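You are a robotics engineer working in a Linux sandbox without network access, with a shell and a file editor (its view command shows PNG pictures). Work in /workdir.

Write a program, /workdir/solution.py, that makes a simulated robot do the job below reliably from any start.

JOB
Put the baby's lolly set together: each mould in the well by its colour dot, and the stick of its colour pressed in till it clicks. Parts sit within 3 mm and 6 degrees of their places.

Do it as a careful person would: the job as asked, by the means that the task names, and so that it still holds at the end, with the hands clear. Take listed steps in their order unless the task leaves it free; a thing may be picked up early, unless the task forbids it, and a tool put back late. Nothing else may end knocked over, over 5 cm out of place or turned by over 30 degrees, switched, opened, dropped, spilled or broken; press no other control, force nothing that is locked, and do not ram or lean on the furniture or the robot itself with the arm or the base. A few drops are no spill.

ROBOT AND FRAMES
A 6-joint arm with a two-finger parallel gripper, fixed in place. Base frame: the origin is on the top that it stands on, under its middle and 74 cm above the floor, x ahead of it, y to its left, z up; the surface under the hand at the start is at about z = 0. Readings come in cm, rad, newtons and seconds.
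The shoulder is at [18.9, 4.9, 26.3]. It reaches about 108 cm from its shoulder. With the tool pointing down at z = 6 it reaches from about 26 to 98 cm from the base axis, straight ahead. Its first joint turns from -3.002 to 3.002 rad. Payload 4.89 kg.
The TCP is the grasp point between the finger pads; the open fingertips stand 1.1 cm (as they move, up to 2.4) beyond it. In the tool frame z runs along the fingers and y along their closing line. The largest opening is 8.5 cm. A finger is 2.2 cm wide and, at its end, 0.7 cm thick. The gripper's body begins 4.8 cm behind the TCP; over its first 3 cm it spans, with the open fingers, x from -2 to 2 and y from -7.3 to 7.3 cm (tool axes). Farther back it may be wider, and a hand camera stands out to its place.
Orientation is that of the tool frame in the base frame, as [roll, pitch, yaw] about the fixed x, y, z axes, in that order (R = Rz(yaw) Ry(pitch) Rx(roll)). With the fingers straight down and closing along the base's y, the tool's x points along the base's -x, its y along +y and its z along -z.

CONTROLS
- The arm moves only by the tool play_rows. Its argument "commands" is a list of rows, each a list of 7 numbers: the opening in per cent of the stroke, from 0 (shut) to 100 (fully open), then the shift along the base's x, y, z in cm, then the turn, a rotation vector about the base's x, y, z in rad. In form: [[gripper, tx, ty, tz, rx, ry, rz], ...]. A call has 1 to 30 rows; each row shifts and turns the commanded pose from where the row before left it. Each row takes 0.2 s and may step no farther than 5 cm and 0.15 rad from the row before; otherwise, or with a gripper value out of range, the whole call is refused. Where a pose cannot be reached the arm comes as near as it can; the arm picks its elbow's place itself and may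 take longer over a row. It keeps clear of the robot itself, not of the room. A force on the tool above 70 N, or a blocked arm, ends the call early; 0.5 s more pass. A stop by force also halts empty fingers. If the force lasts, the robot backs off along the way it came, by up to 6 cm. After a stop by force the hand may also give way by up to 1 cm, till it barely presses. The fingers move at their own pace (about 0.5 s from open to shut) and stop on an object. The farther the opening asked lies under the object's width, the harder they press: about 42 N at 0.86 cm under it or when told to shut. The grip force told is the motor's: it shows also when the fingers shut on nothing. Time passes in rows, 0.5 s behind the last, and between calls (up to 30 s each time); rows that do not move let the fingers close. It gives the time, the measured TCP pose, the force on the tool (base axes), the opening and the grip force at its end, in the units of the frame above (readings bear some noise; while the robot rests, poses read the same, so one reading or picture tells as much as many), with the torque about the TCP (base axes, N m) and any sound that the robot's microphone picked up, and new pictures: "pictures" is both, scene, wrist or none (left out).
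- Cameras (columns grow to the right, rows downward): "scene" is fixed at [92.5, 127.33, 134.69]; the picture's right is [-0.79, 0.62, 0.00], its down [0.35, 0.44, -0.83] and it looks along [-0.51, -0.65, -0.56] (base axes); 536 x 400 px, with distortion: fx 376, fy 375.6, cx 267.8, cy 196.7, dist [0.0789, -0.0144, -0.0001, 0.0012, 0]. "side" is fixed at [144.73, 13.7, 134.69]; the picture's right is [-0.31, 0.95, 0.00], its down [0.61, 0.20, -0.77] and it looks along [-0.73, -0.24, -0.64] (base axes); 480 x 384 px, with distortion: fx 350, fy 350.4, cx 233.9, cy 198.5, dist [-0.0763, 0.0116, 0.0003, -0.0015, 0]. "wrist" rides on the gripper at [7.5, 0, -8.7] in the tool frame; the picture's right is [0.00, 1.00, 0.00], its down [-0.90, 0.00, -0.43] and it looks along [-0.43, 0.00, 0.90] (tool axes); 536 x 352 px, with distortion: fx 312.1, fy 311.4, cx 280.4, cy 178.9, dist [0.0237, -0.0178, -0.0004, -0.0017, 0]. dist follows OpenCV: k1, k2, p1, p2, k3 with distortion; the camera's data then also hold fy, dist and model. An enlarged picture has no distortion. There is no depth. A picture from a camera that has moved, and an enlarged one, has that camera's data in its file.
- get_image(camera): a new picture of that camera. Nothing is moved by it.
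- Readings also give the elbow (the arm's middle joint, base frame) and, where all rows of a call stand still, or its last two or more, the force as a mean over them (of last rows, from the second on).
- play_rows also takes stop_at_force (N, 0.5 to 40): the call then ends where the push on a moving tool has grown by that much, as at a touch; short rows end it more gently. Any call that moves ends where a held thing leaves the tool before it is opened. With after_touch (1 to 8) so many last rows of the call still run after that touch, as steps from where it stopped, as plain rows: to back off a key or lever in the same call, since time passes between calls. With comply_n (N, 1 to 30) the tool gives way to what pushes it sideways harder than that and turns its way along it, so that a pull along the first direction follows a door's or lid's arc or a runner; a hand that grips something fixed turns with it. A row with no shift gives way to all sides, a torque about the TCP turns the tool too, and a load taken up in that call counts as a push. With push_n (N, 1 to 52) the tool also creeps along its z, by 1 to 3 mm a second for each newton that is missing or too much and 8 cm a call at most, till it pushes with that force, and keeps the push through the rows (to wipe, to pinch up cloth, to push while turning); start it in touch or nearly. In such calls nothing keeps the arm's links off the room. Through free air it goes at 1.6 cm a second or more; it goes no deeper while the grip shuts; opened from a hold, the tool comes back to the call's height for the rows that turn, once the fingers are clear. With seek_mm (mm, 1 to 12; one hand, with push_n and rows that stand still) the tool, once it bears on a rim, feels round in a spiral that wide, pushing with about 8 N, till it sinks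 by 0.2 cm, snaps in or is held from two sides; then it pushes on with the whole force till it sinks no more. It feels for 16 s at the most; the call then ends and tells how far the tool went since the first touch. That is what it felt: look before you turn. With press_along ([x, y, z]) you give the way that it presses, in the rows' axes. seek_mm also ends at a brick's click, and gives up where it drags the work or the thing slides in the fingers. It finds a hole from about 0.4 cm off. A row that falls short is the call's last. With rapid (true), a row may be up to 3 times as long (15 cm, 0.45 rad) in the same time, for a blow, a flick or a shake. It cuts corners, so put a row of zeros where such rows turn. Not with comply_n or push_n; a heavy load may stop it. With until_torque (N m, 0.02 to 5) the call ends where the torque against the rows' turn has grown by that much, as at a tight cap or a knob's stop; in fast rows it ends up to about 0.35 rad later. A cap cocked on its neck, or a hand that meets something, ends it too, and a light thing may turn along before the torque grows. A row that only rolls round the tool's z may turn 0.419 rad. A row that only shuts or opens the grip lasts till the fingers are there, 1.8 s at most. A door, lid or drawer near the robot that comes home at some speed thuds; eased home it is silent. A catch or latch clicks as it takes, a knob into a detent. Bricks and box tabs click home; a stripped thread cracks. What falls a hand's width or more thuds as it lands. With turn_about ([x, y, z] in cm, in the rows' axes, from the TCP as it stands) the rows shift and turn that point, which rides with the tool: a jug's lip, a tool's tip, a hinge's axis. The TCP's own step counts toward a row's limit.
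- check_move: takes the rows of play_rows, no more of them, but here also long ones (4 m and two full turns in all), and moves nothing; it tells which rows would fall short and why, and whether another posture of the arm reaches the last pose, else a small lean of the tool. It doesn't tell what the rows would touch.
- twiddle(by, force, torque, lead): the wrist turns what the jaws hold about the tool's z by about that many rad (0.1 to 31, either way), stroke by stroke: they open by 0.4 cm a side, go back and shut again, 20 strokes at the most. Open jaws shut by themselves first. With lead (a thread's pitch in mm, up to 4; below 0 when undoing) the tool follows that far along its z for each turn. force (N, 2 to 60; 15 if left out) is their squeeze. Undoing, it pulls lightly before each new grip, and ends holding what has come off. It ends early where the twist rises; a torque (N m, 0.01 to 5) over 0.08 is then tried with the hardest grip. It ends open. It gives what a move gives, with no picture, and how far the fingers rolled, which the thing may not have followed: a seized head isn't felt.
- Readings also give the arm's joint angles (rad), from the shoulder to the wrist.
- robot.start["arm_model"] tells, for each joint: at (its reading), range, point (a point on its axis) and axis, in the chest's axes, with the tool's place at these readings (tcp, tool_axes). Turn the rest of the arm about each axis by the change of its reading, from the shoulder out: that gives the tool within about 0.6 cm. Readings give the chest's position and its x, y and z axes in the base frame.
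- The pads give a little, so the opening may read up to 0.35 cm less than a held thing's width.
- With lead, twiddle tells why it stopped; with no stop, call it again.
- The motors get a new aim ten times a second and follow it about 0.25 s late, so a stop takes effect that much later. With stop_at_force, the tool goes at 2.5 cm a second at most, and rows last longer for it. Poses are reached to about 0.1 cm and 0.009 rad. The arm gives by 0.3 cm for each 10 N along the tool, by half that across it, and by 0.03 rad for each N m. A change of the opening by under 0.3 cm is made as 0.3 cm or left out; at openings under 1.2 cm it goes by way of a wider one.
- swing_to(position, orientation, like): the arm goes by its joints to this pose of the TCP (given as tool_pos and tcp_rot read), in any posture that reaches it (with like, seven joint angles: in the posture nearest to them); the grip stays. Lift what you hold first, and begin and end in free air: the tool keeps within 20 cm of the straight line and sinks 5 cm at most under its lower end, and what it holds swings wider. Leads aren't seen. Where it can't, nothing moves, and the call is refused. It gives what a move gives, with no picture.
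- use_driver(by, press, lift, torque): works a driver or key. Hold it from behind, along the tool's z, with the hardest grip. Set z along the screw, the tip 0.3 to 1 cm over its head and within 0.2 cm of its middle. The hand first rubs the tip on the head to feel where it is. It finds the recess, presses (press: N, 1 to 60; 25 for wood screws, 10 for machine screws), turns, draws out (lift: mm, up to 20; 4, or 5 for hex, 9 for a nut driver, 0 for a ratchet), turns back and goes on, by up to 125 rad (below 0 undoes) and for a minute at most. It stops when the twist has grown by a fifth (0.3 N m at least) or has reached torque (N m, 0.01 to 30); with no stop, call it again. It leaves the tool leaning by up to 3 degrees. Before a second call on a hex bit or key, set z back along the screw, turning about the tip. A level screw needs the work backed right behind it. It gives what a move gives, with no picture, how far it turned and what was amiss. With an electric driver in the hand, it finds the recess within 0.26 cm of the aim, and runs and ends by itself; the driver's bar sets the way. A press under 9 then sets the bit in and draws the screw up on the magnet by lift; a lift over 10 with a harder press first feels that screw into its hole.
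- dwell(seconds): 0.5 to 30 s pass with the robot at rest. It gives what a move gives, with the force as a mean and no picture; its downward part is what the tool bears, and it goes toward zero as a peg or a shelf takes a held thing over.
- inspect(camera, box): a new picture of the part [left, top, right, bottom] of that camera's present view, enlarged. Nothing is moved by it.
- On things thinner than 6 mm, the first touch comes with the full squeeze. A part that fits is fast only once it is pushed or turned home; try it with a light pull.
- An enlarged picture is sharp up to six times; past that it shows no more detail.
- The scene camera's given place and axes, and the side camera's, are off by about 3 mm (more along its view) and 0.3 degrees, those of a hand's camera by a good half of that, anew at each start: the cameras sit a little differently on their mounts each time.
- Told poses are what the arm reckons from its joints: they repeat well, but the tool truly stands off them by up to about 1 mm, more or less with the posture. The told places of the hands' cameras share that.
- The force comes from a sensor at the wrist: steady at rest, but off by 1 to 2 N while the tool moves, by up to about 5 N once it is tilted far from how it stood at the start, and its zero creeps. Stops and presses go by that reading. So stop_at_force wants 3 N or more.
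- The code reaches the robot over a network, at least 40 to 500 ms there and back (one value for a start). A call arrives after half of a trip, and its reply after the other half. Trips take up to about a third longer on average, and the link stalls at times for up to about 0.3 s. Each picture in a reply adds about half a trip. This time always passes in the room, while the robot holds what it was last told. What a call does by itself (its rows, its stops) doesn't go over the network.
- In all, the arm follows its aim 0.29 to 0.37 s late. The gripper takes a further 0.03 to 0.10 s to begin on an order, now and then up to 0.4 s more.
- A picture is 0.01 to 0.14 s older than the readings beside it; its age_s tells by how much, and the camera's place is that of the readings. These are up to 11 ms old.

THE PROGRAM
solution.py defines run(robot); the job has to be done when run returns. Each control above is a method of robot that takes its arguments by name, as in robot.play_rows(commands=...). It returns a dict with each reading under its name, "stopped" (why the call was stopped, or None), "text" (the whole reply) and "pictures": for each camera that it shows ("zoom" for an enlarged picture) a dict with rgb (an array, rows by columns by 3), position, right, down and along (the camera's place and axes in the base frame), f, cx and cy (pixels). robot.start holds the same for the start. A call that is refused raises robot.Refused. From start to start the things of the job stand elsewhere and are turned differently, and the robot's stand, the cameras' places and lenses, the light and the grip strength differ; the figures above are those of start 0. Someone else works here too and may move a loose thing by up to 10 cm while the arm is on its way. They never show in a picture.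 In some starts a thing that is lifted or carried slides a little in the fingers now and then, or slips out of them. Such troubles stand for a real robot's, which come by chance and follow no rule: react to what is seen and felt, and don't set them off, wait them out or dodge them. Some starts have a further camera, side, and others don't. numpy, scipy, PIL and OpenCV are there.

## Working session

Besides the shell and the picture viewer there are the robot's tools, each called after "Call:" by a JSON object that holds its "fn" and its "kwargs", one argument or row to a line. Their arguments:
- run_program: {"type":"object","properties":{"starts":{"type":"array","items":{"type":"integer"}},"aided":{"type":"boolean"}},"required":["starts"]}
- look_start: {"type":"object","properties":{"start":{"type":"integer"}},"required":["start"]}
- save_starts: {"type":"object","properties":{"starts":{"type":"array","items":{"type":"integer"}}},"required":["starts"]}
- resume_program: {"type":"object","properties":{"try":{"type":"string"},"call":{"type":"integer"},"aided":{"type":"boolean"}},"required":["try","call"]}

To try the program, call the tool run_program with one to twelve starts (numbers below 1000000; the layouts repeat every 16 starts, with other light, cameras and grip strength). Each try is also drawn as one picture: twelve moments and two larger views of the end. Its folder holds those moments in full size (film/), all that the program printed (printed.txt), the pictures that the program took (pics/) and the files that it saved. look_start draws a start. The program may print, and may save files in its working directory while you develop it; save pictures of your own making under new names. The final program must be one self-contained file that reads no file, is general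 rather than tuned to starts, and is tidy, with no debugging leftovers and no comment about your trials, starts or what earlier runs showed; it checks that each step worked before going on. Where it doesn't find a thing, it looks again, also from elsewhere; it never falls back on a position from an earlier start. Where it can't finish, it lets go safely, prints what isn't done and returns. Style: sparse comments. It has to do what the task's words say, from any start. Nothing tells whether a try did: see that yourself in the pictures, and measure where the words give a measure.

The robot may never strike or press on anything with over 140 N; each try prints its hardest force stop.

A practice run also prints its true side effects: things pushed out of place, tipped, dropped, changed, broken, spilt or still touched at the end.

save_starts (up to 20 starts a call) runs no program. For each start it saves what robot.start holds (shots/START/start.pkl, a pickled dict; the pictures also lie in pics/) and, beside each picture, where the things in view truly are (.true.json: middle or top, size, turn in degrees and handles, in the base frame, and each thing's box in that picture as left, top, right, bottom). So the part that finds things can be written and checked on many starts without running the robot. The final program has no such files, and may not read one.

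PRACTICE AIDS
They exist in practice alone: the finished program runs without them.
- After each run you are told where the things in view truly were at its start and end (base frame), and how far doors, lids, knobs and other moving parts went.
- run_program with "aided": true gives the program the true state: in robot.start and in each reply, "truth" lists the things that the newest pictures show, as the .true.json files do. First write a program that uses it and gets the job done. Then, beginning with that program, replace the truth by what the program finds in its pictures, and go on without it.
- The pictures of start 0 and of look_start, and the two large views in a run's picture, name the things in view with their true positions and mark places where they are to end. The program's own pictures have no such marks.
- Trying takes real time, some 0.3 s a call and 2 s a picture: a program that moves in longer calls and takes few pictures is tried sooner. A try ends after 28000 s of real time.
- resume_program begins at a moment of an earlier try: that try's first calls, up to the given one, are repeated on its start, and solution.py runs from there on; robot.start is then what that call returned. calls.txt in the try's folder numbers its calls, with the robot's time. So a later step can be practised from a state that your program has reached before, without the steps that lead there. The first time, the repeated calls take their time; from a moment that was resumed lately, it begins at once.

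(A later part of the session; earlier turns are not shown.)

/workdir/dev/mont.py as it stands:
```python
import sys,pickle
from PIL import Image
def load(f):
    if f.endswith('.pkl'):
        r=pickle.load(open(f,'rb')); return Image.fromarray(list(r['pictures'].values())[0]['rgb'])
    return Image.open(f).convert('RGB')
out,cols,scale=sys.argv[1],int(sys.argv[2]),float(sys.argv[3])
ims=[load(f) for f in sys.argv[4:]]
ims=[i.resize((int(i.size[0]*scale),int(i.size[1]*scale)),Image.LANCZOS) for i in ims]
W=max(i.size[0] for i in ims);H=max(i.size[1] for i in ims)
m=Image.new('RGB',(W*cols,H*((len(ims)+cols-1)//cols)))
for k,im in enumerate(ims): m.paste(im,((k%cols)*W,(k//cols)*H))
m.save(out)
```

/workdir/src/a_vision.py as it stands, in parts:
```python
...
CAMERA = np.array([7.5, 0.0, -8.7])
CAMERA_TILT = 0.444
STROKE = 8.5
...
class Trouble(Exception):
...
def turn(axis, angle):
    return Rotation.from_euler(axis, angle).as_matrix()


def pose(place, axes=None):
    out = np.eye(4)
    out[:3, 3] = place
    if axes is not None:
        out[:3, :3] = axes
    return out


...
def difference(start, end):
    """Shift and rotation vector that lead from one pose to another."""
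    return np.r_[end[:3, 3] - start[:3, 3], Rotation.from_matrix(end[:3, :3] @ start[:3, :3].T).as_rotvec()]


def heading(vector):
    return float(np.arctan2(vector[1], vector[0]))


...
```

```bash
cd /workdir; cat > src/b_arm.py <<'EOF'


FIRST_AXIS = np.array([6.0, 0.0])
WRIST = 24.2
WRIST_OFFSET = 13.4
FLIP = np.diag([1.0, -1.0, -1.0])


def attitude(bearing, lean):
    """Tool axes with the camera towards a bearing and the wrist leaning that way."""
    return turn('z', bearing) @ turn('y', lean) @ FLIP


def shifted(frame, by):
    return pose(by) @ frame


def backed(tool, by):
    return tool @ pose([0, 0, -by])


def wrist_of(tool):
    return backed(tool, WRIST)[:2, 3] - FIRST_AXIS


def winding(tool):
    """The first joint's angle, and the camera's bearing from it; the last joint's stops lie about 0 and 2 pi."""
    wrist = wrist_of(tool)
    first = heading(wrist) - np.arcsin(min(1, WRIST_OFFSET / np.linalg.norm(wrist)))
    return first, (heading(tool[:3, 1]) + np.pi / 2 - first) % (2 * np.pi)


def sampled(curve, step, swing):
    """Poses along a curve, without its start, no farther apart than step and swing."""
    count = 1
    for _ in range(12):
        poses = [curve(share) for share in np.linspace(0, 1, count + 1)]
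        gaps = np.array([difference(a, b) for a, b in zip(poses, poses[1:])])
        excess = max(np.linalg.norm(gaps[:, :3], axis=1).max() / step, np.linalg.norm(gaps[:, 3:], axis=1).max() / swing)
        middle = np.abs(difference(poses[0], curve(0.5))[3:]).sum() if count == 1 else 0
        if excess <= 1 and middle < 1:
            return poses[1:]
        count = max(count + 1, int(np.ceil(count * excess)))
    raise Trouble('no smooth way')


def line(start, end, step=4.0, swing=0.13):
    gap = difference(start, end)
    return sampled(lambda share: pose(start[:3, 3] + share * gap[:3],
                                      Rotation.from_rotvec(share * gap[3:]).as_matrix() @ start[:3, :3]), step, swing)


def sweep(start, end, step=4.0, swing=0.13):
    """Like line, but turning the way that the last joint allows, with the wrist kept off the robot's body."""
    first, last = sum(winding(start)), sum(winding(end))
    upright = turn('z', -first) @ start[:3, :3]
    lean = Rotation.from_matrix(turn('z', -last) @ end[:3, :3] @ upright.T).as_rotvec()
    radii = [min(36, np.linalg.norm(wrist_of(tool))) for tool in (start, end)]

    def curve(share):
        tool = pose(start[:3, 3] + share * (end[:3, 3] - start[:3, 3]),
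                    turn('z', first + share * (last - first)) @ Rotation.from_rotvec(share * lean).as_matrix() @ upright)
        wrist = wrist_of(tool)
        least = np.interp(share, [0, 0.3, 0.7, 1], [radii[0], 36, 36, radii[1]]) if step < np.inf else 0
        return shifted(tool, np.r_[wrist * max(0, least / np.linalg.norm(wrist) - 1), 0])

    return sampled(curve, step, swing)


class Arm:
    def __init__(self, robot):
        self.robot = robot
        self.state = robot.start
        self.aim = self.tool
        self.opening = min(STROKE, self.width)

    @property
    def tool(self):
        return pose(self.state['tool_pos'], Rotation.from_euler('xyz', self.state['tcp_rot']).as_matrix())

    @property
    def width(self):
        return float(self.state['grip_width'])

    @property
    def force(self):
        return np.array(self.state['contact_force'], float)

    def rows(self, poses):
        return [[100 * self.opening / STROKE, *difference(a, b).tolist()] for a, b in zip([self.aim] + poses, poses)]

    def reaches(self, poses):
        return 'every row is in reach' in self.robot.check_move(commands=self.rows(poses))['text']

    def follow(self, poses, **options):
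        """Play a path; false if it was stopped on the way."""
        for k in range(0, len(poses), 30):
            self.state = self.robot.play_rows(commands=self.rows(poses[k:k + 30]), **options)
            if self.state['stopped']:
                self.aim = self.tool
                return False
            self.aim = poses[k:k + 30][-1]
        return True

    def slide(self, goal, step=4.0, **options):
        return self.follow(line(self.aim, goal, step), **options)

    def grip(self, opening):
        self.opening = float(opening)
        self.follow([self.aim] * 3)
EOF
cat > dev/p_survey.py <<'EOF'

import pickle
def run(robot):
    arm=Arm(robot); n=[0]
    def shot(tag,cam='wrist'):
        r=dict(robot.get_image(camera=cam)); r['arm']={k:v for k,v in arm.state.items() if k not in('pictures','truth')}
        pickle.dump(r,open('%s.pkl'%tag,'wb')); return r
    T={t['name']:t for t in robot.start['truth']}
    up=arm.aim.copy(); up[2,3]=42; arm.slide(up); arm.opening=2.0
    for az in (-25,0,-50,25,-75,50):
        a=np.radians(az); g=pose([6+53*np.cos(a),53*np.sin(a),42],attitude(a+np.pi/2,-CAMERA_TILT))
        print(az,arm.follow(sweep(arm.aim,g)),difference(g,arm.tool).round(3),arm.state['joint angles'],winding(g))
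        r=shot('sv%d'%az); T.update({t['name']:t for t in r['truth']})
    st=T['lolly stand']; b=np.radians(st['yaw']-90); c=np.array(st['centre'])*[1,1,0]+3*np.array([np.cos(b),np.sin(b),0])+[0,0,3.6]
    for k,(db,lean,d) in enumerate(((0,-.444,34),(1.3,-.3,30),(0,.35,26),(-1.2,-.2,30),(0,-.2,21))):
        A=attitude(b+db,lean); look=A@[-np.sin(CAMERA_TILT-.12),0,np.cos(CAMERA_TILT-.12)]
        g=pose(c-look*d-A@CAMERA,A)
        p=sweep(arm.aim,g); ok=arm.reaches(sweep(arm.aim,g,12,.4))
        print(k,g[:3,3].round(1),ok,ok and arm.follow(p),difference(g,arm.tool).round(3),arm.state['joint angles'],winding(g))
        shot('cal%d'%k)
    for cam in robot.start['pictures']:
        if cam=='wrist': continue
        pic=robot.start['pictures'][cam]; d=backed(arm.tool,8)[:3,3]-pic['position']
        u=pic['cx']+pic['f']*(d@pic['right'])/(d@pic['along']); v=pic['cy']+pic['f']*(d@pic['down'])/(d@pic['along'])
        pickle.dump(robot.inspect(camera=cam,box=[int(u-45),int(v-35),int(u+45),int(v+35)]),open('hand_%s.pkl'%cam,'wb'))
    pickle.dump(T,open('truth.pkl','wb'))
EOF
cat src/a_vision.py src/b_arm.py dev/p_survey.py > solution.py; python3 -c "import solution"
```

```text
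(no output)
```

Call:
{"fn": "run_program", "kwargs": {
  "starts": [0,1,4,9,10,11,15,19],
  "aided": true
}}

```text
start 0: the program ran to its end; ended at 53 s after 31 calls; force stops 0; side effects: none; picture: runs/009_start0/film.png
truly, at the start (base frame, cm): lolly stand middle [46.7, -23.5, 1.8], turned 180.0 degrees; red lolly mould middle [83.2, -29.0, 3.5], turned -170.0 degrees; yellow lolly mould middle [70.8, -22.1, 3.5], turned -170.0 degrees; green lolly mould middle [81.6, -20.1, 3.5], turned -170.0 degrees; blue lolly mould middle [72.4, -30.9, 3.5], turned -170.0 degrees; purple lolly mould middle [77.0, -25.5, 3.5], turned -170.0 degrees; red lolly stick middle [15.8, -37.7, 5.1], turned -96.0 degrees; yellow lolly stick middle [17.6, -21.6, 5.1], turned -96.0 degrees; green lolly stick middle [16.4, -32.3, 5.1], turned -96.0 degrees; blue lolly stick middle [18.2, -16.2, 5.1], turned -96.0 degrees; purple lolly stick middle [17.0, -27.0, 5.1], turned -96.0 degrees; leaflet middle [46.9, -50.1, 13.3], turned 179.0 degrees; cream stick tray middle [17.0, -27.0, 2.8], turned 174.0 degrees
truly, at the end (base frame, cm): lolly stand middle [46.7, -23.5, 1.8], turned 180.0 degrees; red lolly mould middle [83.2, -29.0, 3.5], turned -170.0 degrees; yellow lolly mould middle [70.8, -22.1, 3.5], turned -170.0 degrees; green lolly mould middle [81.6, -20.1, 3.5], turned -170.0 degrees; blue lolly mould middle [72.4, -30.9, 3.5], turned -170.0 degrees; purple lolly mould middle [77.0, -25.5, 3.5], turned -170.0 degrees; red lolly stick middle [15.8, -37.7, 5.1], turned -96.0 degrees; yellow lolly stick middle [17.6, -21.6, 5.1], turned -96.0 degrees; green lolly stick middle [16.4, -32.3, 5.1], turned -96.0 degrees; blue lolly stick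 middle [18.2, -16.2, 5.1], turned -96.0 degrees; purple lolly stick middle [17.0, -27.0, 5.1], turned -96.0 degrees; leaflet middle [46.9, -50.1, 13.3], turned 179.0 degrees; cream stick tray middle [17.0, -27.0, 2.8], turned 174.0 degrees; cream mould tray middle [77.0, -25.5, 0.7], turned -170.0 degrees
-25 True [-0.004  0.009  0.03  -0.001  0.     0.001] [-0.881, 0.08, 0.0, 1.56, 1.438, 1.173, 1.084] (np.float64(-0.8807317427956816), np.float64(2.0151957565919956))
0 True [-0.01  -0.07  -0.04  -0.008  0.001  0.001] [-0.443, 0.08, 0.0, 1.562, 1.443, 1.18, 1.087] (np.float64(-0.4443994297970991), np.float64(2.0151957565919956))
-50 True [-0.028 -0.02   0.02   0.004 -0.002  0.001] [-1.319, 0.082, 0.0, 1.559, 1.435, 1.169, 1.08] (np.float64(-1.3170640557942637), np.float64(2.0151957565919956))
25 True [-0.094  0.051  0.    -0.002 -0.001 -0.002] [-0.007, 0.079, 0.0, 1.566, 1.443, 1.175, 1.091] (np.float64(-0.008067116798516627), np.float64(2.0151957565919956))
-75 True [-0.007  0.054  0.01   0.001  0.002  0.004] [-1.752, 0.08, 0.0, 1.56, 1.438, 1.176, 1.084] (np.float64(-1.7533963687928462), np.float64(2.0151957565919956))
50 True [ 0.042  0.09  -0.03  -0.    -0.002  0.003] [0.429, 0.084, 0.0, 1.559, 1.442, 1.175, 1.084] (np.float64(0.4282651962000657), np.float64(2.0151957565919956))
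0 [ 46.7 -27.6  26.3] True True [0.12  0.076 0.013 0.005 0.001 0.007] [-0.991, 0.216, 0.0, 1.775, 1.606, 1.333, 0.527] (np.float64(-0.9941530757789951), np.float64(2.5649494025738915))
1 [ 50.4 -21.5  23.1] True True [ 0.077  0.076  0.066  0.    -0.004 -0.001] [-0.667, 0.251, 0.0, 1.81, 1.785, 1.682, -0.38] (np.float64(-0.6683341770807407), np.float64(3.5391305038756373))
2 [ 46.7 -14.3  18.3] True True [ 0.1    0.091  0.066 -0.003  0.    -0.002] [-0.473, 0.072, 0.0, 2.342, 2.58, 1.883, 1.073] (np.float64(-0.47821353637753694), np.float64(2.0490098631724334))
3 [ 44.9 -21.2  23.4] True True [ 0.132  0.033  0.087  0.     0.001 -0.003] [-0.913, -0.073, 0.0, 2.243, 2.225, 1.381, 1.864] (np.float64(-0.9173431316648779), np.float64(1.2881394584597745))
4 [ 46.7 -23.5  14.4] True True [ 0.15  -0.005  0.098  0.004  0.004  0.003] [-0.88, 0.248, 0.0, 2.108, 2.196, 1.443, 0.679] (np.float64(-0.8817387697077095), np.float64(2.452535096502606))

start 1: the program ran to its end; ended at 51 s after 31 calls; force stops 0; side effects: none; picture: runs/009_start1/film.png
truly, at the start (base frame, cm): lolly stand middle [41.8, 9.1, 1.8], turned -130.0 degrees; red lolly mould middle [75.8, 26.1, 3.5], turned -143.0 degrees; yellow lolly mould middle [61.6, 26.6, 3.5], turned -143.0 degrees; green lolly mould middle [70.3, 33.3, 3.5], turned -143.0 degrees; blue lolly mould middle [67.0, 19.4, 3.5], turned -143.0 degrees; purple lolly mould middle [68.7, 26.4, 3.5], turned -143.0 degrees; red lolly stick middle [34.0, -25.5, 5.1], turned -42.0 degrees; yellow lolly stick middle [22.0, -14.7, 5.1], turned -42.0 degrees; green lolly stick middle [30.0, -21.9, 5.1], turned -42.0 degrees; blue lolly stick middle [18.0, -11.0, 5.1], turned -42.0 degrees; purple lolly stick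 middle [26.0, -18.3, 5.1], turned -42.0 degrees; cream mould tray middle [68.7, 26.4, 0.7], turned -143.0 degrees
truly, at the end (base frame, cm): lolly stand middle [41.8, 9.1, 1.8], turned -130.0 degrees; red lolly mould middle [75.8, 26.1, 3.5], turned -143.0 degrees; yellow lolly mould middle [61.6, 26.6, 3.5], turned -143.0 degrees; green lolly mould middle [70.3, 33.3, 3.5], turned -143.0 degrees; blue lolly mould middle [67.0, 19.4, 3.5], turned -143.0 degrees; purple lolly mould middle [68.7, 26.4, 3.5], turned -143.0 degrees; red lolly stick middle [34.0, -25.5, 5.1], turned -42.0 degrees; yellow lolly stick middle [22.0, -14.7, 5.1], turned -42.0 degrees; green lolly stick middle [30.0, -21.9, 5.1], turned -42.0 degrees; blue lolly stick middle [18.0, -11.0, 5.1], turned -42.0 degrees; purple lolly stick middle [26.0, -18.3, 5.1], turned -42.0 degrees; leaflet middle [63.3, -12.3, 13.3], turned -135.0 degrees; cream stick tray middle [26.0, -18.3, 2.8], turned -132.0 degrees; cream mould tray middle [68.7, 26.4, 0.7], turned -143.0 degrees
-25 True [-0.034  0.079  0.     0.002  0.001 -0.001] [-0.88, 0.08, 0.0, 1.562, 1.438, 1.171, 1.086] (np.float64(-0.8807317427956816), np.float64(2.0151957565919956))
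0 True [-0.04  -0.06   0.05  -0.004  0.001  0.001] [-0.445, 0.08, 0.0, 1.56, 1.44, 1.176, 1.086] (np.float64(-0.4443994297970991), np.float64(2.0151957565919956))
-50 True [-0.058  0.07   0.08   0.003 -0.001  0.001] [-1.318, 0.08, 0.0, 1.56, 1.435, 1.173, 1.084] (np.float64(-1.3170640557942637), np.float64(2.0151957565919956))
25 True [-0.104  0.001  0.04  -0.001 -0.    -0.003] [-0.009, 0.077, 0.0, 1.566, 1.442, 1.173, 1.089] (np.float64(-0.008067116798516627), np.float64(2.0151957565919956))
-75 True [-0.027  0.204  0.04  -0.004 -0.006  0.003] [-1.756, 0.075, 0.0, 1.567, 1.44, 1.169, 1.079] (np.float64(-1.7533963687928462), np.float64(2.0151957565919956))
50 True [-0.058  0.09   0.03  -0.001  0.004  0.003] [0.429, 0.084, 0.0, 1.559, 1.436, 1.171, 1.084] (np.float64(0.4282651962000657), np.float64(2.0151957565919956))
0 [44.9  6.5 26.3] True True [0.045 0.229 0.033 0.    0.002 0.   ] [-0.29, 0.01, 0.0, 1.998, 1.593, 1.4, 0.372] (np.float64(-0.2944086344029784), np.float64(2.7378695871950396))
1 [42.7 13.2 23.1] True True [0.035 0.118 0.096 0.002 0.    0.   ] [0.091, 0.014, 0.0, 2.091, 1.841, 1.714, -0.492] (np.float64(0.08938752008491341), np.float64(3.654073432707148))
2 [34.8 15.  18.3] True True [ 0.066  0.177  0.086  0.004 -0.007  0.003] [0.283, -0.222, 0.0, 2.615, 2.601, 1.859, 0.949] (np.float64(0.2787013268945203), np.float64(2.164759625897541))
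3 [38.9  9.2 23.4] True True [ 0.103  0.172  0.067  0.    -0.002  0.   ] [-0.284, -0.375, 0.0, 2.447, 2.08, 1.37, 1.616] (np.float64(-0.2888477319199996), np.float64(1.5323086847120606))
4 [41.8  9.1 14.4] True True [ 0.101  0.186  0.118 -0.001  0.005 -0.001] [-0.185, 0.033, 0.0, 2.361, 2.217, 1.475, 0.506] (np.float64(-0.19143072821081974), np.float64(2.634891681002881))

start 4: the program ran to its end; ended at 46 s after 31 calls; force stops 0; side effects: none; picture: runs/009_start4/film.png
truly, at the start (base frame, cm): lolly stand middle [47.5, -20.7, 1.8], turned 159.0 degrees; red lolly mould middle [82.0, -31.4, 3.5], turned 180.0 degrees; yellow lolly mould middle [71.0, -22.3, 3.5], turned 180.0 degrees; green lolly mould middle [82.0, -22.4, 3.5], turned 180.0 degrees; blue lolly mould middle [71.0, -31.3, 3.5], turned 180.0 degrees; purple lolly mould middle [76.5, -26.9, 3.5], turned 180.0 degrees; red lolly stick middle [18.1, -38.7, 5.1], turned -91.0 degrees; yellow lolly stick middle [18.5, -22.5, 5.1], turned -91.0 degrees; green lolly stick middle [18.3, -33.3, 5.1], turned -91.0 degrees; blue lolly stick middle [18.6, -17.1, 5.1], turned -91.0 degrees; purple lolly stick middle [18.4, -27.9, 5.1], turned -91.0 degrees; leaflet middle [46.7, -50.0, 13.3], turned 180.0 degrees; cream stick tray middle [18.4, -27.9, 2.8], turned 179.0 degrees
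truly, at the end (base frame, cm): lolly stand middle [47.5, -20.7, 1.8], turned 159.0 degrees; red lolly mould middle [82.0, -31.4, 3.5], turned 180.0 degrees; yellow lolly mould middle [71.0, -22.3, 3.5], turned 180.0 degrees; green lolly mould middle [82.0, -22.4, 3.5], turned 180.0 degrees; blue lolly mould middle [71.0, -31.3, 3.5], turned 180.0 degrees; purple lolly mould middle [76.5, -26.9, 3.5], turned 180.0 degrees; red lolly stick middle [18.1, -38.7, 5.1], turned -91.0 degrees; yellow lolly stick middle [18.5, -22.5, 5.1], turned -91.0 degrees; green lolly stick middle [18.3, -33.3, 5.1], turned -91.0 degrees; blue lolly stick middle [18.6, -17.1, 5.1], turned -91.0 degrees; purple lolly stick middle [18.4, -27.9, 5.1], turned -91.0 degrees; leaflet middle [46.7, -50.0, 13.3], turned 180.0 degrees; cream stick tray middle [18.4, -27.9, 2.8], turned 179.0 degrees; cream mould tray middle [76.5, -26.9, 0.7], turned 180.0 degrees; toy xylophone middle [46.7, -16.9, -23.8], turned 180.0 degrees
-25 True [-0.054  0.039  0.05  -0.001  0.001 -0.   ] [-0.881, 0.079, 0.0, 1.562, 1.44, 1.175, 1.087] (np.float64(-0.8807317427956816), np.float64(2.0151957565919956))
0 True [ 0.     0.08   0.    -0.007 -0.    -0.002] [-0.44, 0.079, 0.0, 1.564, 1.447, 1.178, 1.093] (np.float64(-0.4443994297970991), np.float64(2.0151957565919956))
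-50 True [-0.038  0.07   0.04  -0.005 -0.002 -0.005] [-1.318, 0.075, 0.0, 1.567, 1.445, 1.171, 1.087] (np.float64(-1.3170640557942637), np.float64(2.0151957565919956))
25 True [-0.024  0.141  0.02  -0.    -0.002 -0.004] [-0.007, 0.079, 0.0, 1.564, 1.445, 1.171, 1.091] (np.float64(-0.008067116798516627), np.float64(2.0151957565919956))
-75 True [ 0.033  0.174  0.01  -0.001  0.003  0.003] [-1.752, 0.077, 0.0, 1.564, 1.44, 1.175, 1.084] (np.float64(-1.7533963687928462), np.float64(2.0151957565919956))
50 True [ 0.102  0.2   -0.02   0.002  0.002  0.001] [0.431, 0.087, 0.0, 1.557, 1.44, 1.171, 1.086] (np.float64(0.4282651962000657), np.float64(2.0151957565919956))
0 [ 46.  -24.5  26.3] True True [ 0.071  0.193  0.113  0.002  0.004 -0.001] [-1.025, 0.08, 0.0, 1.955, 1.749, 1.225, 0.866] (np.float64(-1.0279939700581024), np.float64(2.2322711539341897))
1 [ 51.7 -20.2  23.1] True True [ 0.061  0.134  0.136  0.001 -0.001 -0.002] [-0.679, 0.262, 0.0, 1.787, 1.749, 1.581, -0.04] (np.float64(-0.6813828732051028), np.float64(3.18566005708119))
2 [ 50.8 -12.1  18.3] True True [ 0.114  0.142  0.096 -0.003 -0.005 -0.   ] [-0.37, 0.182, 0.0, 2.15, 2.337, 1.922, 1.567] (np.float64(-0.3742439979892903), np.float64(1.5785211818653777))
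3 [ 46.7 -17.9  23.4] True True [-0.004  0.087  0.117  0.001 -0.001 -0.002] [-0.803, -0.096, 0.0, 2.288, 2.332, 1.426, 2.347] (np.float64(-0.8044749093541392), np.float64(0.8087520932302266))
4 [ 47.5 -20.7  14.4] True True [ 0.009  0.103  0.148 -0.     0.002 -0.001] [-0.852, 0.201, 0.0, 2.192, 2.299, 1.396, 1.08] (np.float64(-0.8535905348285747), np.float64(2.057867718704662))

start 9: the program ran to its end; ended at 49 s after 31 calls; force stops 0; side effects: none; picture: runs/009_start9/film.png
truly, at the start (base frame, cm): lolly stand middle [44.6, 6.4, 1.8], turned -135.0 degrees; red lolly mould middle [73.6, 26.2, 3.5], turned -135.0 degrees; yellow lolly mould middle [59.4, 24.8, 3.5], turned -135.0 degrees; green lolly mould middle [67.2, 32.6, 3.5], turned -135.0 degrees; blue lolly mould middle [65.8, 18.4, 3.5], turned -135.0 degrees; purple lolly mould middle [66.5, 25.5, 3.5], turned -135.0 degrees; red lolly stick middle [34.4, -25.0, 5.1], turned -52.0 degrees; yellow lolly stick middle [24.3, -12.3, 5.1], turned -52.0 degrees; green lolly stick middle [31.0, -20.8, 5.1], turned -52.0 degrees; blue lolly stick middle [20.9, -8.1, 5.1], turned -52.0 degrees; purple lolly stick middle [27.7, -16.6, 5.1], turned -52.0 degrees; cream mould tray middle [66.5, 25.5, 0.7], turned -135.0 degrees; leaflet middle [63.7, -12.2, 13.3], turned -135.0 degrees
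truly, at the end (base frame, cm): lolly stand middle [44.6, 6.4, 1.8], turned -135.0 degrees; red lolly mould middle [73.6, 26.2, 3.5], turned -135.0 degrees; yellow lolly mould middle [59.4, 24.8, 3.5], turned -135.0 degrees; green lolly mould middle [67.2, 32.6, 3.5], turned -135.0 degrees; blue lolly mould middle [65.8, 18.4, 3.5], turned -135.0 degrees; purple lolly mould middle [66.5, 25.5, 3.5], turned -135.0 degrees; red lolly stick middle [34.4, -25.0, 5.1], turned -52.0 degrees; yellow lolly stick middle [24.3, -12.3, 5.1], turned -52.0 degrees; green lolly stick middle [31.0, -20.8, 5.1], turned -52.0 degrees; blue lolly stick middle [20.9, -8.1, 5.1], turned -52.0 degrees; purple lolly stick middle [27.7, -16.6, 5.1], turned -52.0 degrees; leaflet middle [63.7, -12.2, 13.3], turned -135.0 degrees; cream stick tray middle [27.7, -16.6, 2.8], turned -142.0 degrees; cream mould tray middle [66.5, 25.5, 0.7], turned -135.0 degrees
-25 True [ 0.036 -0.071  0.02   0.002  0.001 -0.003] [-0.881, 0.084, 0.0, 1.559, 1.438, 1.171, 1.087] (np.float64(-0.8807317427956816), np.float64(2.0151957565919956))
0 True [ 0.04  -0.05  -0.02  -0.001 -0.001 -0.002] [-0.445, 0.08, 0.0, 1.562, 1.442, 1.173, 1.086] (np.float64(-0.4443994297970991), np.float64(2.0151957565919956))
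-50 True [-0.018  0.02   0.01   0.004 -0.003  0.   ] [-1.319, 0.08, 0.0, 1.562, 1.438, 1.169, 1.082] (np.float64(-1.3170640557942637), np.float64(2.0151957565919956))
25 True [-0.024  0.061  0.01  -0.002  0.001  0.001] [-0.007, 0.08, 0.0, 1.56, 1.44, 1.173, 1.087] (np.float64(-0.008067116798516627), np.float64(2.0151957565919956))
-75 True [ 0.003  0.154  0.03   0.005 -0.004  0.004] [-1.754, 0.08, 0.0, 1.56, 1.431, 1.171, 1.082] (np.float64(-1.7533963687928462), np.float64(2.0151957565919956))
50 True [ 0.082  0.11  -0.07  -0.006 -0.     0.002] [0.431, 0.087, 0.0, 1.555, 1.438, 1.178, 1.087] (np.float64(0.4282651962000657), np.float64(2.0151957565919956))
0 [47.5  3.5 26.3] True True [ 0.107  0.103 -0.037 -0.     0.002 -0.001] [-0.353, 0.061, 0.0, 1.948, 1.602, 1.391, 0.396] (np.float64(-0.3556876383997156), np.float64(2.7118821285920607))
1 [45.9 10.4 23.1] True True [ 0.179  0.132 -0.014 -0.001 -0.001  0.004] [0.016, 0.072, 0.0, 2.033, 1.84, 1.714, -0.483] (np.float64(0.011872651957138824), np.float64(3.644321838235206))
2 [38.1 12.9 18.3] True True [ 0.134  0.116 -0.004  0.002 -0.003 -0.002] [0.195, -0.15, 0.0, 2.566, 2.618, 1.859, 0.955] (np.float64(0.19275539385150597), np.float64(2.1634390963408388))
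3 [41.7  6.8 23.4] True True [ 0.101  0.168  0.007 -0.002 -0.002 -0.002] [-0.33, -0.298, 0.0, 2.407, 2.126, 1.372, 1.658] (np.float64(-0.33684660830173785), np.float64(1.4930410984940827))
4 [44.6  6.4 14.4] True True [ 0.113  0.177  0.008 -0.002  0.003  0.003] [-0.246, 0.086, 0.0, 2.307, 2.22, 1.471, 0.529] (np.float64(-0.2528695879469636), np.float64(2.6090640781393084))

start 10: the program ran to its end; ended at 51 s after 31 calls; force stops 0; side effects: none; picture: runs/009_start10/film.png
truly, at the start (base frame, cm): lolly stand middle [49.8, -25.3, 1.8], turned -169.0 degrees; red lolly mould middle [86.1, -33.1, 3.5], turned -174.0 degrees; yellow lolly mould middle [74.3, -25.2, 3.5], turned -174.0 degrees; green lolly mould middle [85.2, -24.2, 3.5], turned -174.0 degrees; blue lolly mould middle [75.2, -34.2, 3.5], turned -174.0 degrees; purple lolly mould middle [80.2, -29.2, 3.5], turned -174.0 degrees; red lolly stick middle [21.9, -42.4, 5.1], turned -96.0 degrees; yellow lolly stick middle [23.5, -26.3, 5.1], turned -96.0 degrees; green lolly stick middle [22.4, -37.0, 5.1], turned -96.0 degrees; blue lolly stick middle [24.0, -20.9, 5.1], turned -96.0 degrees; purple lolly stick middle [22.9, -31.6, 5.1], turned -96.0 degrees; cream stick tray middle [22.9, -31.6, 2.8], turned 174.0 degrees; leaflet middle [50.2, -53.5, 13.3], turned 180.0 degrees
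truly, at the end (base frame, cm): lolly stand middle [49.8, -25.3, 1.8], turned -169.0 degrees; red lolly mould middle [86.1, -33.1, 3.5], turned -174.0 degrees; yellow lolly mould middle [74.3, -25.2, 3.5], turned -174.0 degrees; green lolly mould middle [85.2, -24.2, 3.5], turned -174.0 degrees; blue lolly mould middle [75.2, -34.2, 3.5], turned -174.0 degrees; purple lolly mould middle [80.2, -29.2, 3.5], turned -174.0 degrees; red lolly stick middle [21.9, -42.4, 5.1], turned -96.0 degrees; yellow lolly stick middle [23.5, -26.3, 5.1], turned -96.0 degrees; green lolly stick middle [22.4, -37.0, 5.1], turned -96.0 degrees; blue lolly stick middle [24.0, -20.9, 5.1], turned -96.0 degrees; purple lolly stick middle [22.9, -31.6, 5.1], turned -96.0 degrees; leaflet middle [50.2, -53.5, 13.3], turned 180.0 degrees; cream stick tray middle [22.9, -31.6, 2.8], turned 174.0 degrees; cream mould tray middle [80.2, -29.2, 0.7], turned -174.0 degrees
-25 True [ 0.086  0.159  0.06  -0.001  0.004  0.   ] [-0.876, 0.082, 0.0, 1.559, 1.44, 1.175, 1.093] (np.float64(-0.8807317427956816), np.float64(2.0151957565919956))
0 True [ 0.07   0.14   0.01  -0.002 -0.001 -0.002] [-0.442, 0.08, 0.0, 1.562, 1.443, 1.175, 1.091] (np.float64(-0.4443994297970991), np.float64(2.0151957565919956))
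-50 True [0.012 0.11  0.01  0.002 0.    0.001] [-1.316, 0.08, 0.0, 1.562, 1.436, 1.171, 1.084] (np.float64(-1.3170640557942637), np.float64(2.0151957565919956))
25 True [-0.004  0.221 -0.01  -0.004 -0.001  0.002] [-0.002, 0.082, 0.0, 1.56, 1.445, 1.176, 1.091] (np.float64(-0.008067116798516627), np.float64(2.0151957565919956))
-75 True [ 0.113  0.254  0.03  -0.001 -0.003 -0.   ] [-1.752, 0.075, 0.0, 1.569, 1.44, 1.169, 1.084] (np.float64(-1.7533963687928462), np.float64(2.0151957565919956))
50 True [ 0.112  0.3    0.01  -0.002 -0.003 -0.001] [0.435, 0.087, 0.0, 1.555, 1.445, 1.175, 1.093] (np.float64(0.4282651962000657), np.float64(2.0151957565919956))
0 [ 50.6 -29.3  26.3] True True [ 0.027  0.2   -0.037 -0.    -0.003 -0.001] [-0.923, 0.33, 0.0, 1.62, 1.548, 1.379, 0.415] (np.float64(-0.9250674386469064), np.float64(2.687849983161179))
1 [ 53.1 -22.7  23.1] True True [ 0.15   0.28   0.026  0.004  0.004 -0.003] [-0.628, 0.312, 0.0, 1.735, 1.784, 1.726, -0.527] (np.float64(-0.6338648959205282), np.float64(3.6966474404348))
2 [ 48.  -16.3  18.3] True True [ 0.095  0.26  -0.064 -0.003 -0.006 -0.002] [-0.522, 0.096, 0.0, 2.347, 2.684, 1.833, 0.827] (np.float64(-0.5288602828676685), np.float64(2.291642827381941))
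3 [ 47.6 -23.4  23.4] True True [ 0.119  0.225 -0.043 -0.004 -0.001 -0.001] [-0.897, 0.026, 0.0, 2.142, 2.192, 1.374, 1.686] (np.float64(-0.9026371059753888), np.float64(1.4654196504896613))
4 [ 49.8 -25.3  14.4] True True [ 0.135  0.254 -0.022  0.001 -0.001 -0.   ] [-0.84, 0.325, 0.0, 1.997, 2.15, 1.466, 0.531] (np.float64(-0.8428942967775037), np.float64(2.6056768412917766))

start 11: the program ran to its end; ended at 45 s after 31 calls; force stops 0; side effects: none; picture: runs/009_start11/film.png
truly, at the start (base frame, cm): lolly stand middle [49.8, -19.6, 1.8], turned -179.0 degrees; red lolly mould middle [88.7, -24.5, 3.5], turned -171.0 degrees; yellow lolly mould middle [76.4, -17.4, 3.5], turned -171.0 degrees; green lolly mould middle [87.2, -15.6, 3.5], turned -171.0 degrees; blue lolly mould middle [77.8, -26.3, 3.5], turned -171.0 degrees; purple lolly mould middle [82.5, -20.9, 3.5], turned -171.0 degrees; red lolly stick middle [23.2, -35.3, 5.1], turned -90.0 degrees; yellow lolly stick middle [23.2, -19.1, 5.1], turned -90.0 degrees; green lolly stick middle [23.2, -29.9, 5.1], turned -90.0 degrees; blue lolly stick middle [23.2, -13.7, 5.1], turned -90.0 degrees; purple lolly stick middle [23.2, -24.5, 5.1], turned -90.0 degrees; leaflet middle [50.2, -46.4, 13.3], turned 180.0 degrees; cream stick tray middle [23.2, -24.5, 2.8], turned 180.0 degrees
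truly, at the end (base frame, cm): lolly stand middle [49.8, -19.6, 1.8], turned -179.0 degrees; red lolly mould middle [88.7, -24.5, 3.5], turned -171.0 degrees; yellow lolly mould middle [76.4, -17.4, 3.5], turned -171.0 degrees; green lolly mould middle [87.2, -15.6, 3.5], turned -171.0 degrees; blue lolly mould middle [77.8, -26.3, 3.5], turned -171.0 degrees; purple lolly mould middle [82.5, -20.9, 3.5], turned -171.0 degrees; red lolly stick middle [23.2, -35.3, 5.1], turned -90.0 degrees; yellow lolly stick middle [23.2, -19.1, 5.1], turned -90.0 degrees; green lolly stick middle [23.2, -29.9, 5.1], turned -90.0 degrees; blue lolly stick middle [23.2, -13.7, 5.1], turned -90.0 degrees; purple lolly stick middle [23.2, -24.5, 5.1], turned -90.0 degrees; leaflet middle [50.2, -46.4, 13.3], turned 180.0 degrees; cream stick tray middle [23.2, -24.5, 2.8], turned 180.0 degrees; cream mould tray middle [82.5, -20.9, 0.7], turned -171.0 degrees; toy xylophone middle [50.2, -13.4, -23.8], turned 180.0 degrees
-25 True [-0.084 -0.081  0.06   0.002  0.001 -0.003] [-0.883, 0.08, 0.0, 1.56, 1.438, 1.171, 1.086] (np.float64(-0.8807317427956816), np.float64(2.0151957565919956))
0 True [-0.07  -0.07  -0.01  -0.006  0.001 -0.002] [-0.445, 0.079, 0.0, 1.564, 1.443, 1.176, 1.087] (np.float64(-0.4443994297970991), np.float64(2.0151957565919956))
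-50 True [-0.128 -0.05   0.05   0.003 -0.003 -0.005] [-1.321, 0.079, 0.0, 1.562, 1.438, 1.168, 1.086] (np.float64(-1.3170640557942637), np.float64(2.0151957565919956))
25 True [-0.124  0.041 -0.01  -0.    -0.002  0.001] [-0.007, 0.077, 0.0, 1.567, 1.443, 1.173, 1.086] (np.float64(-0.008067116798516627), np.float64(2.0151957565919956))
-75 True [-0.057  0.144 -0.04   0.003 -0.    -0.001] [-1.754, 0.079, 0.0, 1.564, 1.436, 1.173, 1.086] (np.float64(-1.7533963687928462), np.float64(2.0151957565919956))
50 True [ 0.012  0.11   0.04  -0.002  0.    -0.001] [0.431, 0.084, 0.0, 1.559, 1.44, 1.173, 1.089] (np.float64(0.4282651962000657), np.float64(2.0151957565919956))
0 [ 49.9 -23.7  26.3] True True [ 0.068  0.065  0.083  0.004  0.005 -0.001] [-0.899, 0.216, 0.0, 1.777, 1.627, 1.307, 0.606] (np.float64(-0.9016319704774886), np.float64(2.4898815897923283))
1 [ 53.5 -17.6  23.1] True True [ 0.022  0.171  0.116  0.     0.002 -0.001] [-0.572, 0.281, 0.0, 1.768, 1.761, 1.665, -0.305] (np.float64(-0.5759582077590168), np.float64(3.4642078270738565))
2 [ 49.6 -10.4  18.3] True True [ 0.051  0.213  0.106 -0.001 -0.002 -0.003] [-0.356, 0.115, 0.0, 2.278, 2.525, 1.897, 1.178] (np.float64(-0.3611818477148688), np.float64(1.9494314670297086))
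3 [ 48.  -17.3  23.4] True True [ 0.112  0.204  0.127  0.003 -0.002 -0.004] [-0.792, -0.054, 0.0, 2.231, 2.253, 1.382, 1.972] (np.float64(-0.7954075534443559), np.float64(1.1836571727591956))
4 [ 49.8 -19.6  14.4] True True [ 0.06   0.205  0.128  0.002  0.004 -0.001] [-0.775, 0.257, 0.0, 2.098, 2.208, 1.429, 0.771] (np.float64(-0.7780565310892735), np.float64(2.3663061504041134))

start 15: the program ran to its end; ended at 53 s after 31 calls; force stops 0; side effects: none; picture: runs/009_start15/film.png
truly, at the start (base frame, cm): lolly stand middle [46.5, -23.2, 1.8], turned -177.0 degrees; red lolly mould middle [81.2, -30.0, 3.5], turned 180.0 degrees; yellow lolly mould middle [70.2, -21.0, 3.5], turned 180.0 degrees; green lolly mould middle [81.2, -21.0, 3.5], turned 180.0 degrees; blue lolly mould middle [70.2, -30.0, 3.5], turned 180.0 degrees; purple lolly mould middle [75.7, -25.5, 3.5], turned 180.0 degrees; red lolly stick middle [14.3, -37.5, 5.1], turned -106.0 degrees; yellow lolly stick middle [18.7, -21.9, 5.1], turned -106.0 degrees; green lolly stick middle [15.8, -32.3, 5.1], turned -106.0 degrees; blue lolly stick middle [20.2, -16.7, 5.1], turned -106.0 degrees; purple lolly stick middle [17.2, -27.1, 5.1], turned -106.0 degrees; cream mould tray middle [75.7, -25.5, 0.7], turned 180.0 degrees
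truly, at the end (base frame, cm): lolly stand middle [46.5, -23.2, 1.8], turned -177.0 degrees; red lolly mould middle [81.2, -30.0, 3.5], turned 180.0 degrees; yellow lolly mould middle [70.2, -21.0, 3.5], turned 180.0 degrees; green lolly mould middle [81.2, -21.0, 3.5], turned 180.0 degrees; blue lolly mould middle [70.2, -30.0, 3.5], turned 180.0 degrees; purple lolly mould middle [75.7, -25.5, 3.5], turned 180.0 degrees; red lolly stick middle [14.3, -37.5, 5.1], turned -106.0 degrees; yellow lolly stick middle [18.7, -21.9, 5.1], turned -106.0 degrees; green lolly stick middle [15.8, -32.3, 5.1], turned -106.0 degrees; blue lolly stick middle [20.2, -16.7, 5.1], turned -106.0 degrees; purple lolly stick middle [17.2, -27.1, 5.1], turned -106.0 degrees; leaflet middle [46.7, -50.0, 13.3], turned 180.0 degrees; cream stick tray middle [17.2, -27.1, 2.8], turned 164.0 degrees; cream mould tray middle [75.7, -25.5, 0.7], turned 180.0 degrees
-25 True [-0.074  0.079  0.04   0.001 -0.001  0.001] [-0.881, 0.079, 0.0, 1.562, 1.438, 1.173, 1.084] (np.float64(-0.8807317427956816), np.float64(2.0151957565919956))
0 True [-0.09   0.06   0.07   0.003  0.003  0.004] [-0.445, 0.08, 0.0, 1.559, 1.435, 1.173, 1.084] (np.float64(-0.4443994297970991), np.float64(2.0151957565919956))
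-50 True [-0.098  0.04   0.03   0.004 -0.     0.003] [-1.319, 0.082, 0.0, 1.56, 1.433, 1.173, 1.08] (np.float64(-1.3170640557942637), np.float64(2.0151957565919956))
25 True [-0.064  0.191  0.04  -0.    -0.002 -0.001] [-0.003, 0.079, 0.0, 1.564, 1.445, 1.173, 1.091] (np.float64(-0.008067116798516627), np.float64(2.0151957565919956))
-75 True [-0.037  0.224  0.03  -0.003 -0.002  0.002] [-1.756, 0.075, 0.0, 1.567, 1.44, 1.171, 1.08] (np.float64(-1.7533963687928462), np.float64(2.0151957565919956))
50 True [ 0.012  0.25   0.05   0.002 -0.     0.007] [0.433, 0.086, 0.0, 1.555, 1.438, 1.171, 1.082] (np.float64(0.4282651962000657), np.float64(2.0151957565919956))
0 [ 46.7 -27.3  26.3] True True [ 0.015  0.26   0.093 -0.001  0.001  0.007] [-0.977, 0.213, 0.0, 1.773, 1.599, 1.351, 0.492] (np.float64(-0.9822829032223755), np.float64(2.6054391075771024))
1 [ 50.1 -21.   23.1] True True [-0.015  0.284  0.046  0.001 -0.     0.003] [-0.654, 0.237, 0.0, 1.829, 1.792, 1.695, -0.422] (np.float64(-0.6584193282260852), np.float64(3.581575532580812))
2 [ 46.  -14.   18.3] True True [ 0.121  0.304  0.076 -0.001 -0.002  0.002] [-0.476, 0.047, 0.0, 2.374, 2.608, 1.871, 1.012] (np.float64(-0.4853263486738246), np.float64(2.1084825530285514))
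3 [ 44.6 -21.   23.4] True True [ 0.     0.319  0.077  0.003 -0.002 -0.001] [-0.918, -0.086, 0.0, 2.251, 2.21, 1.374, 1.805] (np.float64(-0.9222870945657542), np.float64(1.345443298920481))
4 [ 46.5 -23.2  14.4] True True [0.079 0.365 0.128 0.004 0.006 0.007] [-0.869, 0.237, 0.0, 2.117, 2.189, 1.452, 0.634] (np.float64(-0.8767826007623446), np.float64(2.4999388051170714))

start 19: the program ran to its end; ended at 50 s after 31 calls; force stops 0; side effects: none; picture: runs/009_start19/film.png
truly, at the start (base frame, cm): lolly stand middle [49.3, -19.2, 1.8], turned -161.0 degrees; red lolly mould middle [84.9, -21.5, 3.5], turned -168.0 degrees; yellow lolly mould middle [72.3, -15.0, 3.5], turned -168.0 degrees; green lolly mould middle [83.0, -12.7, 3.5], turned -168.0 degrees; blue lolly mould middle [74.2, -23.8, 3.5], turned -168.0 degrees; purple lolly mould middle [78.6, -18.2, 3.5], turned -168.0 degrees; red lolly stick middle [18.5, -34.4, 5.1], turned -102.0 degrees; yellow lolly stick middle [21.8, -18.5, 5.1], turned -102.0 degrees; green lolly stick middle [19.6, -29.1, 5.1], turned -102.0 degrees; blue lolly stick middle [22.9, -13.2, 5.1], turned -102.0 degrees; purple lolly stick middle [20.7, -23.8, 5.1], turned -102.0 degrees; leaflet middle [50.2, -46.4, 13.3], turned 180.0 degrees; cream mould tray middle [78.6, -18.2, 0.7], turned -168.0 degrees
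truly, at the end (base frame, cm): lolly stand middle [49.3, -19.2, 1.8], turned -161.0 degrees; red lolly mould middle [84.9, -21.5, 3.5], turned -168.0 degrees; yellow lolly mould middle [72.3, -15.0, 3.5], turned -168.0 degrees; green lolly mould middle [83.0, -12.7, 3.5], turned -168.0 degrees; blue lolly mould middle [74.2, -23.8, 3.5], turned -168.0 degrees; purple lolly mould middle [78.6, -18.2, 3.5], turned -168.0 degrees; red lolly stick middle [18.5, -34.4, 5.1], turned -102.0 degrees; yellow lolly stick middle [21.8, -18.5, 5.1], turned -102.0 degrees; green lolly stick middle [19.6, -29.1, 5.1], turned -102.0 degrees; blue lolly stick middle [22.9, -13.2, 5.1], turned -102.0 degrees; purple lolly stick middle [20.7, -23.8, 5.1], turned -102.0 degrees; leaflet middle [50.2, -46.4, 13.3], turned 180.0 degrees; cream stick tray middle [20.7, -23.8, 2.8], turned 168.0 degrees; cream mould tray middle [78.6, -18.2, 0.7], turned -168.0 degrees; yellow bar middle [50.2, -13.4, -22.7], turned 180.0 degrees; new bar middle [44.8, -13.4, -22.7], turned 180.0 degrees
-25 True [ 0.026  0.129 -0.01   0.002  0.001  0.001] [-0.878, 0.08, 0.0, 1.56, 1.438, 1.173, 1.086] (np.float64(-0.8807317427956816), np.float64(2.0151957565919956))
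0 True [-0.01   0.08   0.02  -0.006  0.001  0.001] [-0.44, 0.08, 0.0, 1.562, 1.443, 1.178, 1.091] (np.float64(-0.4443994297970991), np.float64(2.0151957565919956))
-50 True [-0.018  0.11   0.03  -0.002  0.001 -0.002] [-1.316, 0.077, 0.0, 1.566, 1.443, 1.173, 1.089] (np.float64(-1.3170640557942637), np.float64(2.0151957565919956))
25 True [-0.034  0.211 -0.01   0.     0.002 -0.001] [-0.005, 0.08, 0.0, 1.562, 1.442, 1.171, 1.091] (np.float64(-0.008067116798516627), np.float64(2.0151957565919956))
-75 True [0.033 0.254 0.01  0.    0.001 0.001] [-1.754, 0.075, 0.0, 1.567, 1.44, 1.173, 1.084] (np.float64(-1.7533963687928462), np.float64(2.0151957565919956))
50 True [ 0.082  0.23  -0.03  -0.    -0.002  0.001] [0.433, 0.084, 0.0, 1.559, 1.447, 1.173, 1.089] (np.float64(0.4282651962000657), np.float64(2.0151957565919956))
0 [ 50.6 -23.1  26.3] True True [ 0.093  0.202  0.083  0.001  0.001 -0.   ] [-0.829, 0.269, 0.0, 1.698, 1.553, 1.398, 0.374] (np.float64(-0.8330809944320756), np.float64(2.735489879105895))
1 [ 52.2 -16.1  23.1] True True [ 0.09   0.148  0.116 -0.002  0.004  0.   ] [-0.525, 0.237, 0.0, 1.834, 1.817, 1.738, -0.565] (np.float64(-0.5296466453377231), np.float64(3.732055530011542))
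2 [ 46.3 -10.5  18.3] True True [ 0.065  0.183  0.016 -0.    -0.002  0.   ] [-0.429, 0.012, 0.0, 2.436, 2.698, 1.82, 0.778] (np.float64(-0.4339389125330162), np.float64(2.3363477972068356))
3 [ 46.9 -17.6  23.4] True True [0.096 0.098 0.067 0.003 0.004 0.004] [-0.824, -0.049, 0.0, 2.204, 2.157, 1.372, 1.613] (np.float64(-0.8281693113044943), np.float64(1.5305781959783133))
4 [ 49.3 -19.2  14.4] True True [ 0.022  0.113  0.168 -0.001  0.006  0.003] [-0.749, 0.262, 0.0, 2.077, 2.159, 1.482, 0.478] (np.float64(-0.75416885949756), np.float64(2.656577744171379))
```

```bash
cd /workdir; head -c 1800 runs/009_start15/calls.txt; ls runs/009_start15 runs/009_start15/pics | head -60; D=runs/009_start; python3 dev/mont.py /tmp/a.png 4 0.75 ${D}0/sv{-75,-50,-25,0}.pkl ${D}1/sv{-50,-25,0,25}.pkl ${D}10/sv{-75,-50,-25,0}.pkl ${D}19/sv{-75,-50,-25,0}.pkl; python3 dev/mont.py /tmp/b.png 3 1 ${D}{0,1,4,9,10,11}/hand_scene.pkl
```

```text
1 1.7 s play_rows
2 5.7 s play_rows
3 5.9 s get_image
4 8.2 s play_rows
5 8.4 s get_image
6 11.8 s play_rows
7 12.0 s get_image
8 16.5 s play_rows
9 16.8 s get_image
10 22.1 s play_rows
11 22.2 s get_image
12 29.2 s play_rows
13 30.7 s play_rows
14 30.9 s get_image
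15 31.2 s check_move
16 36.4 s play_rows
17 36.7 s get_image
18 37.0 s check_move
19 40.9 s play_rows
20 41.2 s get_image
21 41.5 s check_move
22 44.6 s play_rows
23 44.9 s get_image
24 45.2 s check_move
25 48.3 s play_rows
26 48.5 s get_image
27 48.8 s check_move
28 51.6 s play_rows
29 51.8 s get_image
30 52.1 s inspect
31 52.4 s inspect
runs/009_start15:
cal0.pkl
cal1.pkl
cal2.pkl
cal3.pkl
cal4.pkl
calls.txt
film
film.png
hand_scene.pkl
hand_side.pkl
pics
printed.txt
solution.py
sv-25.pkl
sv-50.pkl
sv-75.pkl
sv0.pkl
sv25.pkl
sv50.pkl
truth.pkl

runs/009_start15/pics:
000_scene.json
000_scene.png
000_side.json
000_side.png
000_wrist.json
000_wrist.png
004_wrist.json
004_wrist.png
006_wrist.json
006_wrist.png
009_wrist.json
009_wrist.png
011_wrist.json
011_wrist.png
014_wrist.json
014_wrist.png
018_wrist.json
018_wrist.png
022_wrist.json
022_wrist.png
025_wrist.json
025_wrist.png
029_wrist.json
029_wrist.png
033_wrist.json
033_wrist.png
036_wrist.json
036_wrist.png
037_zoom.json
037_zoom.png
038_zoom.json
038_zoom.png
```

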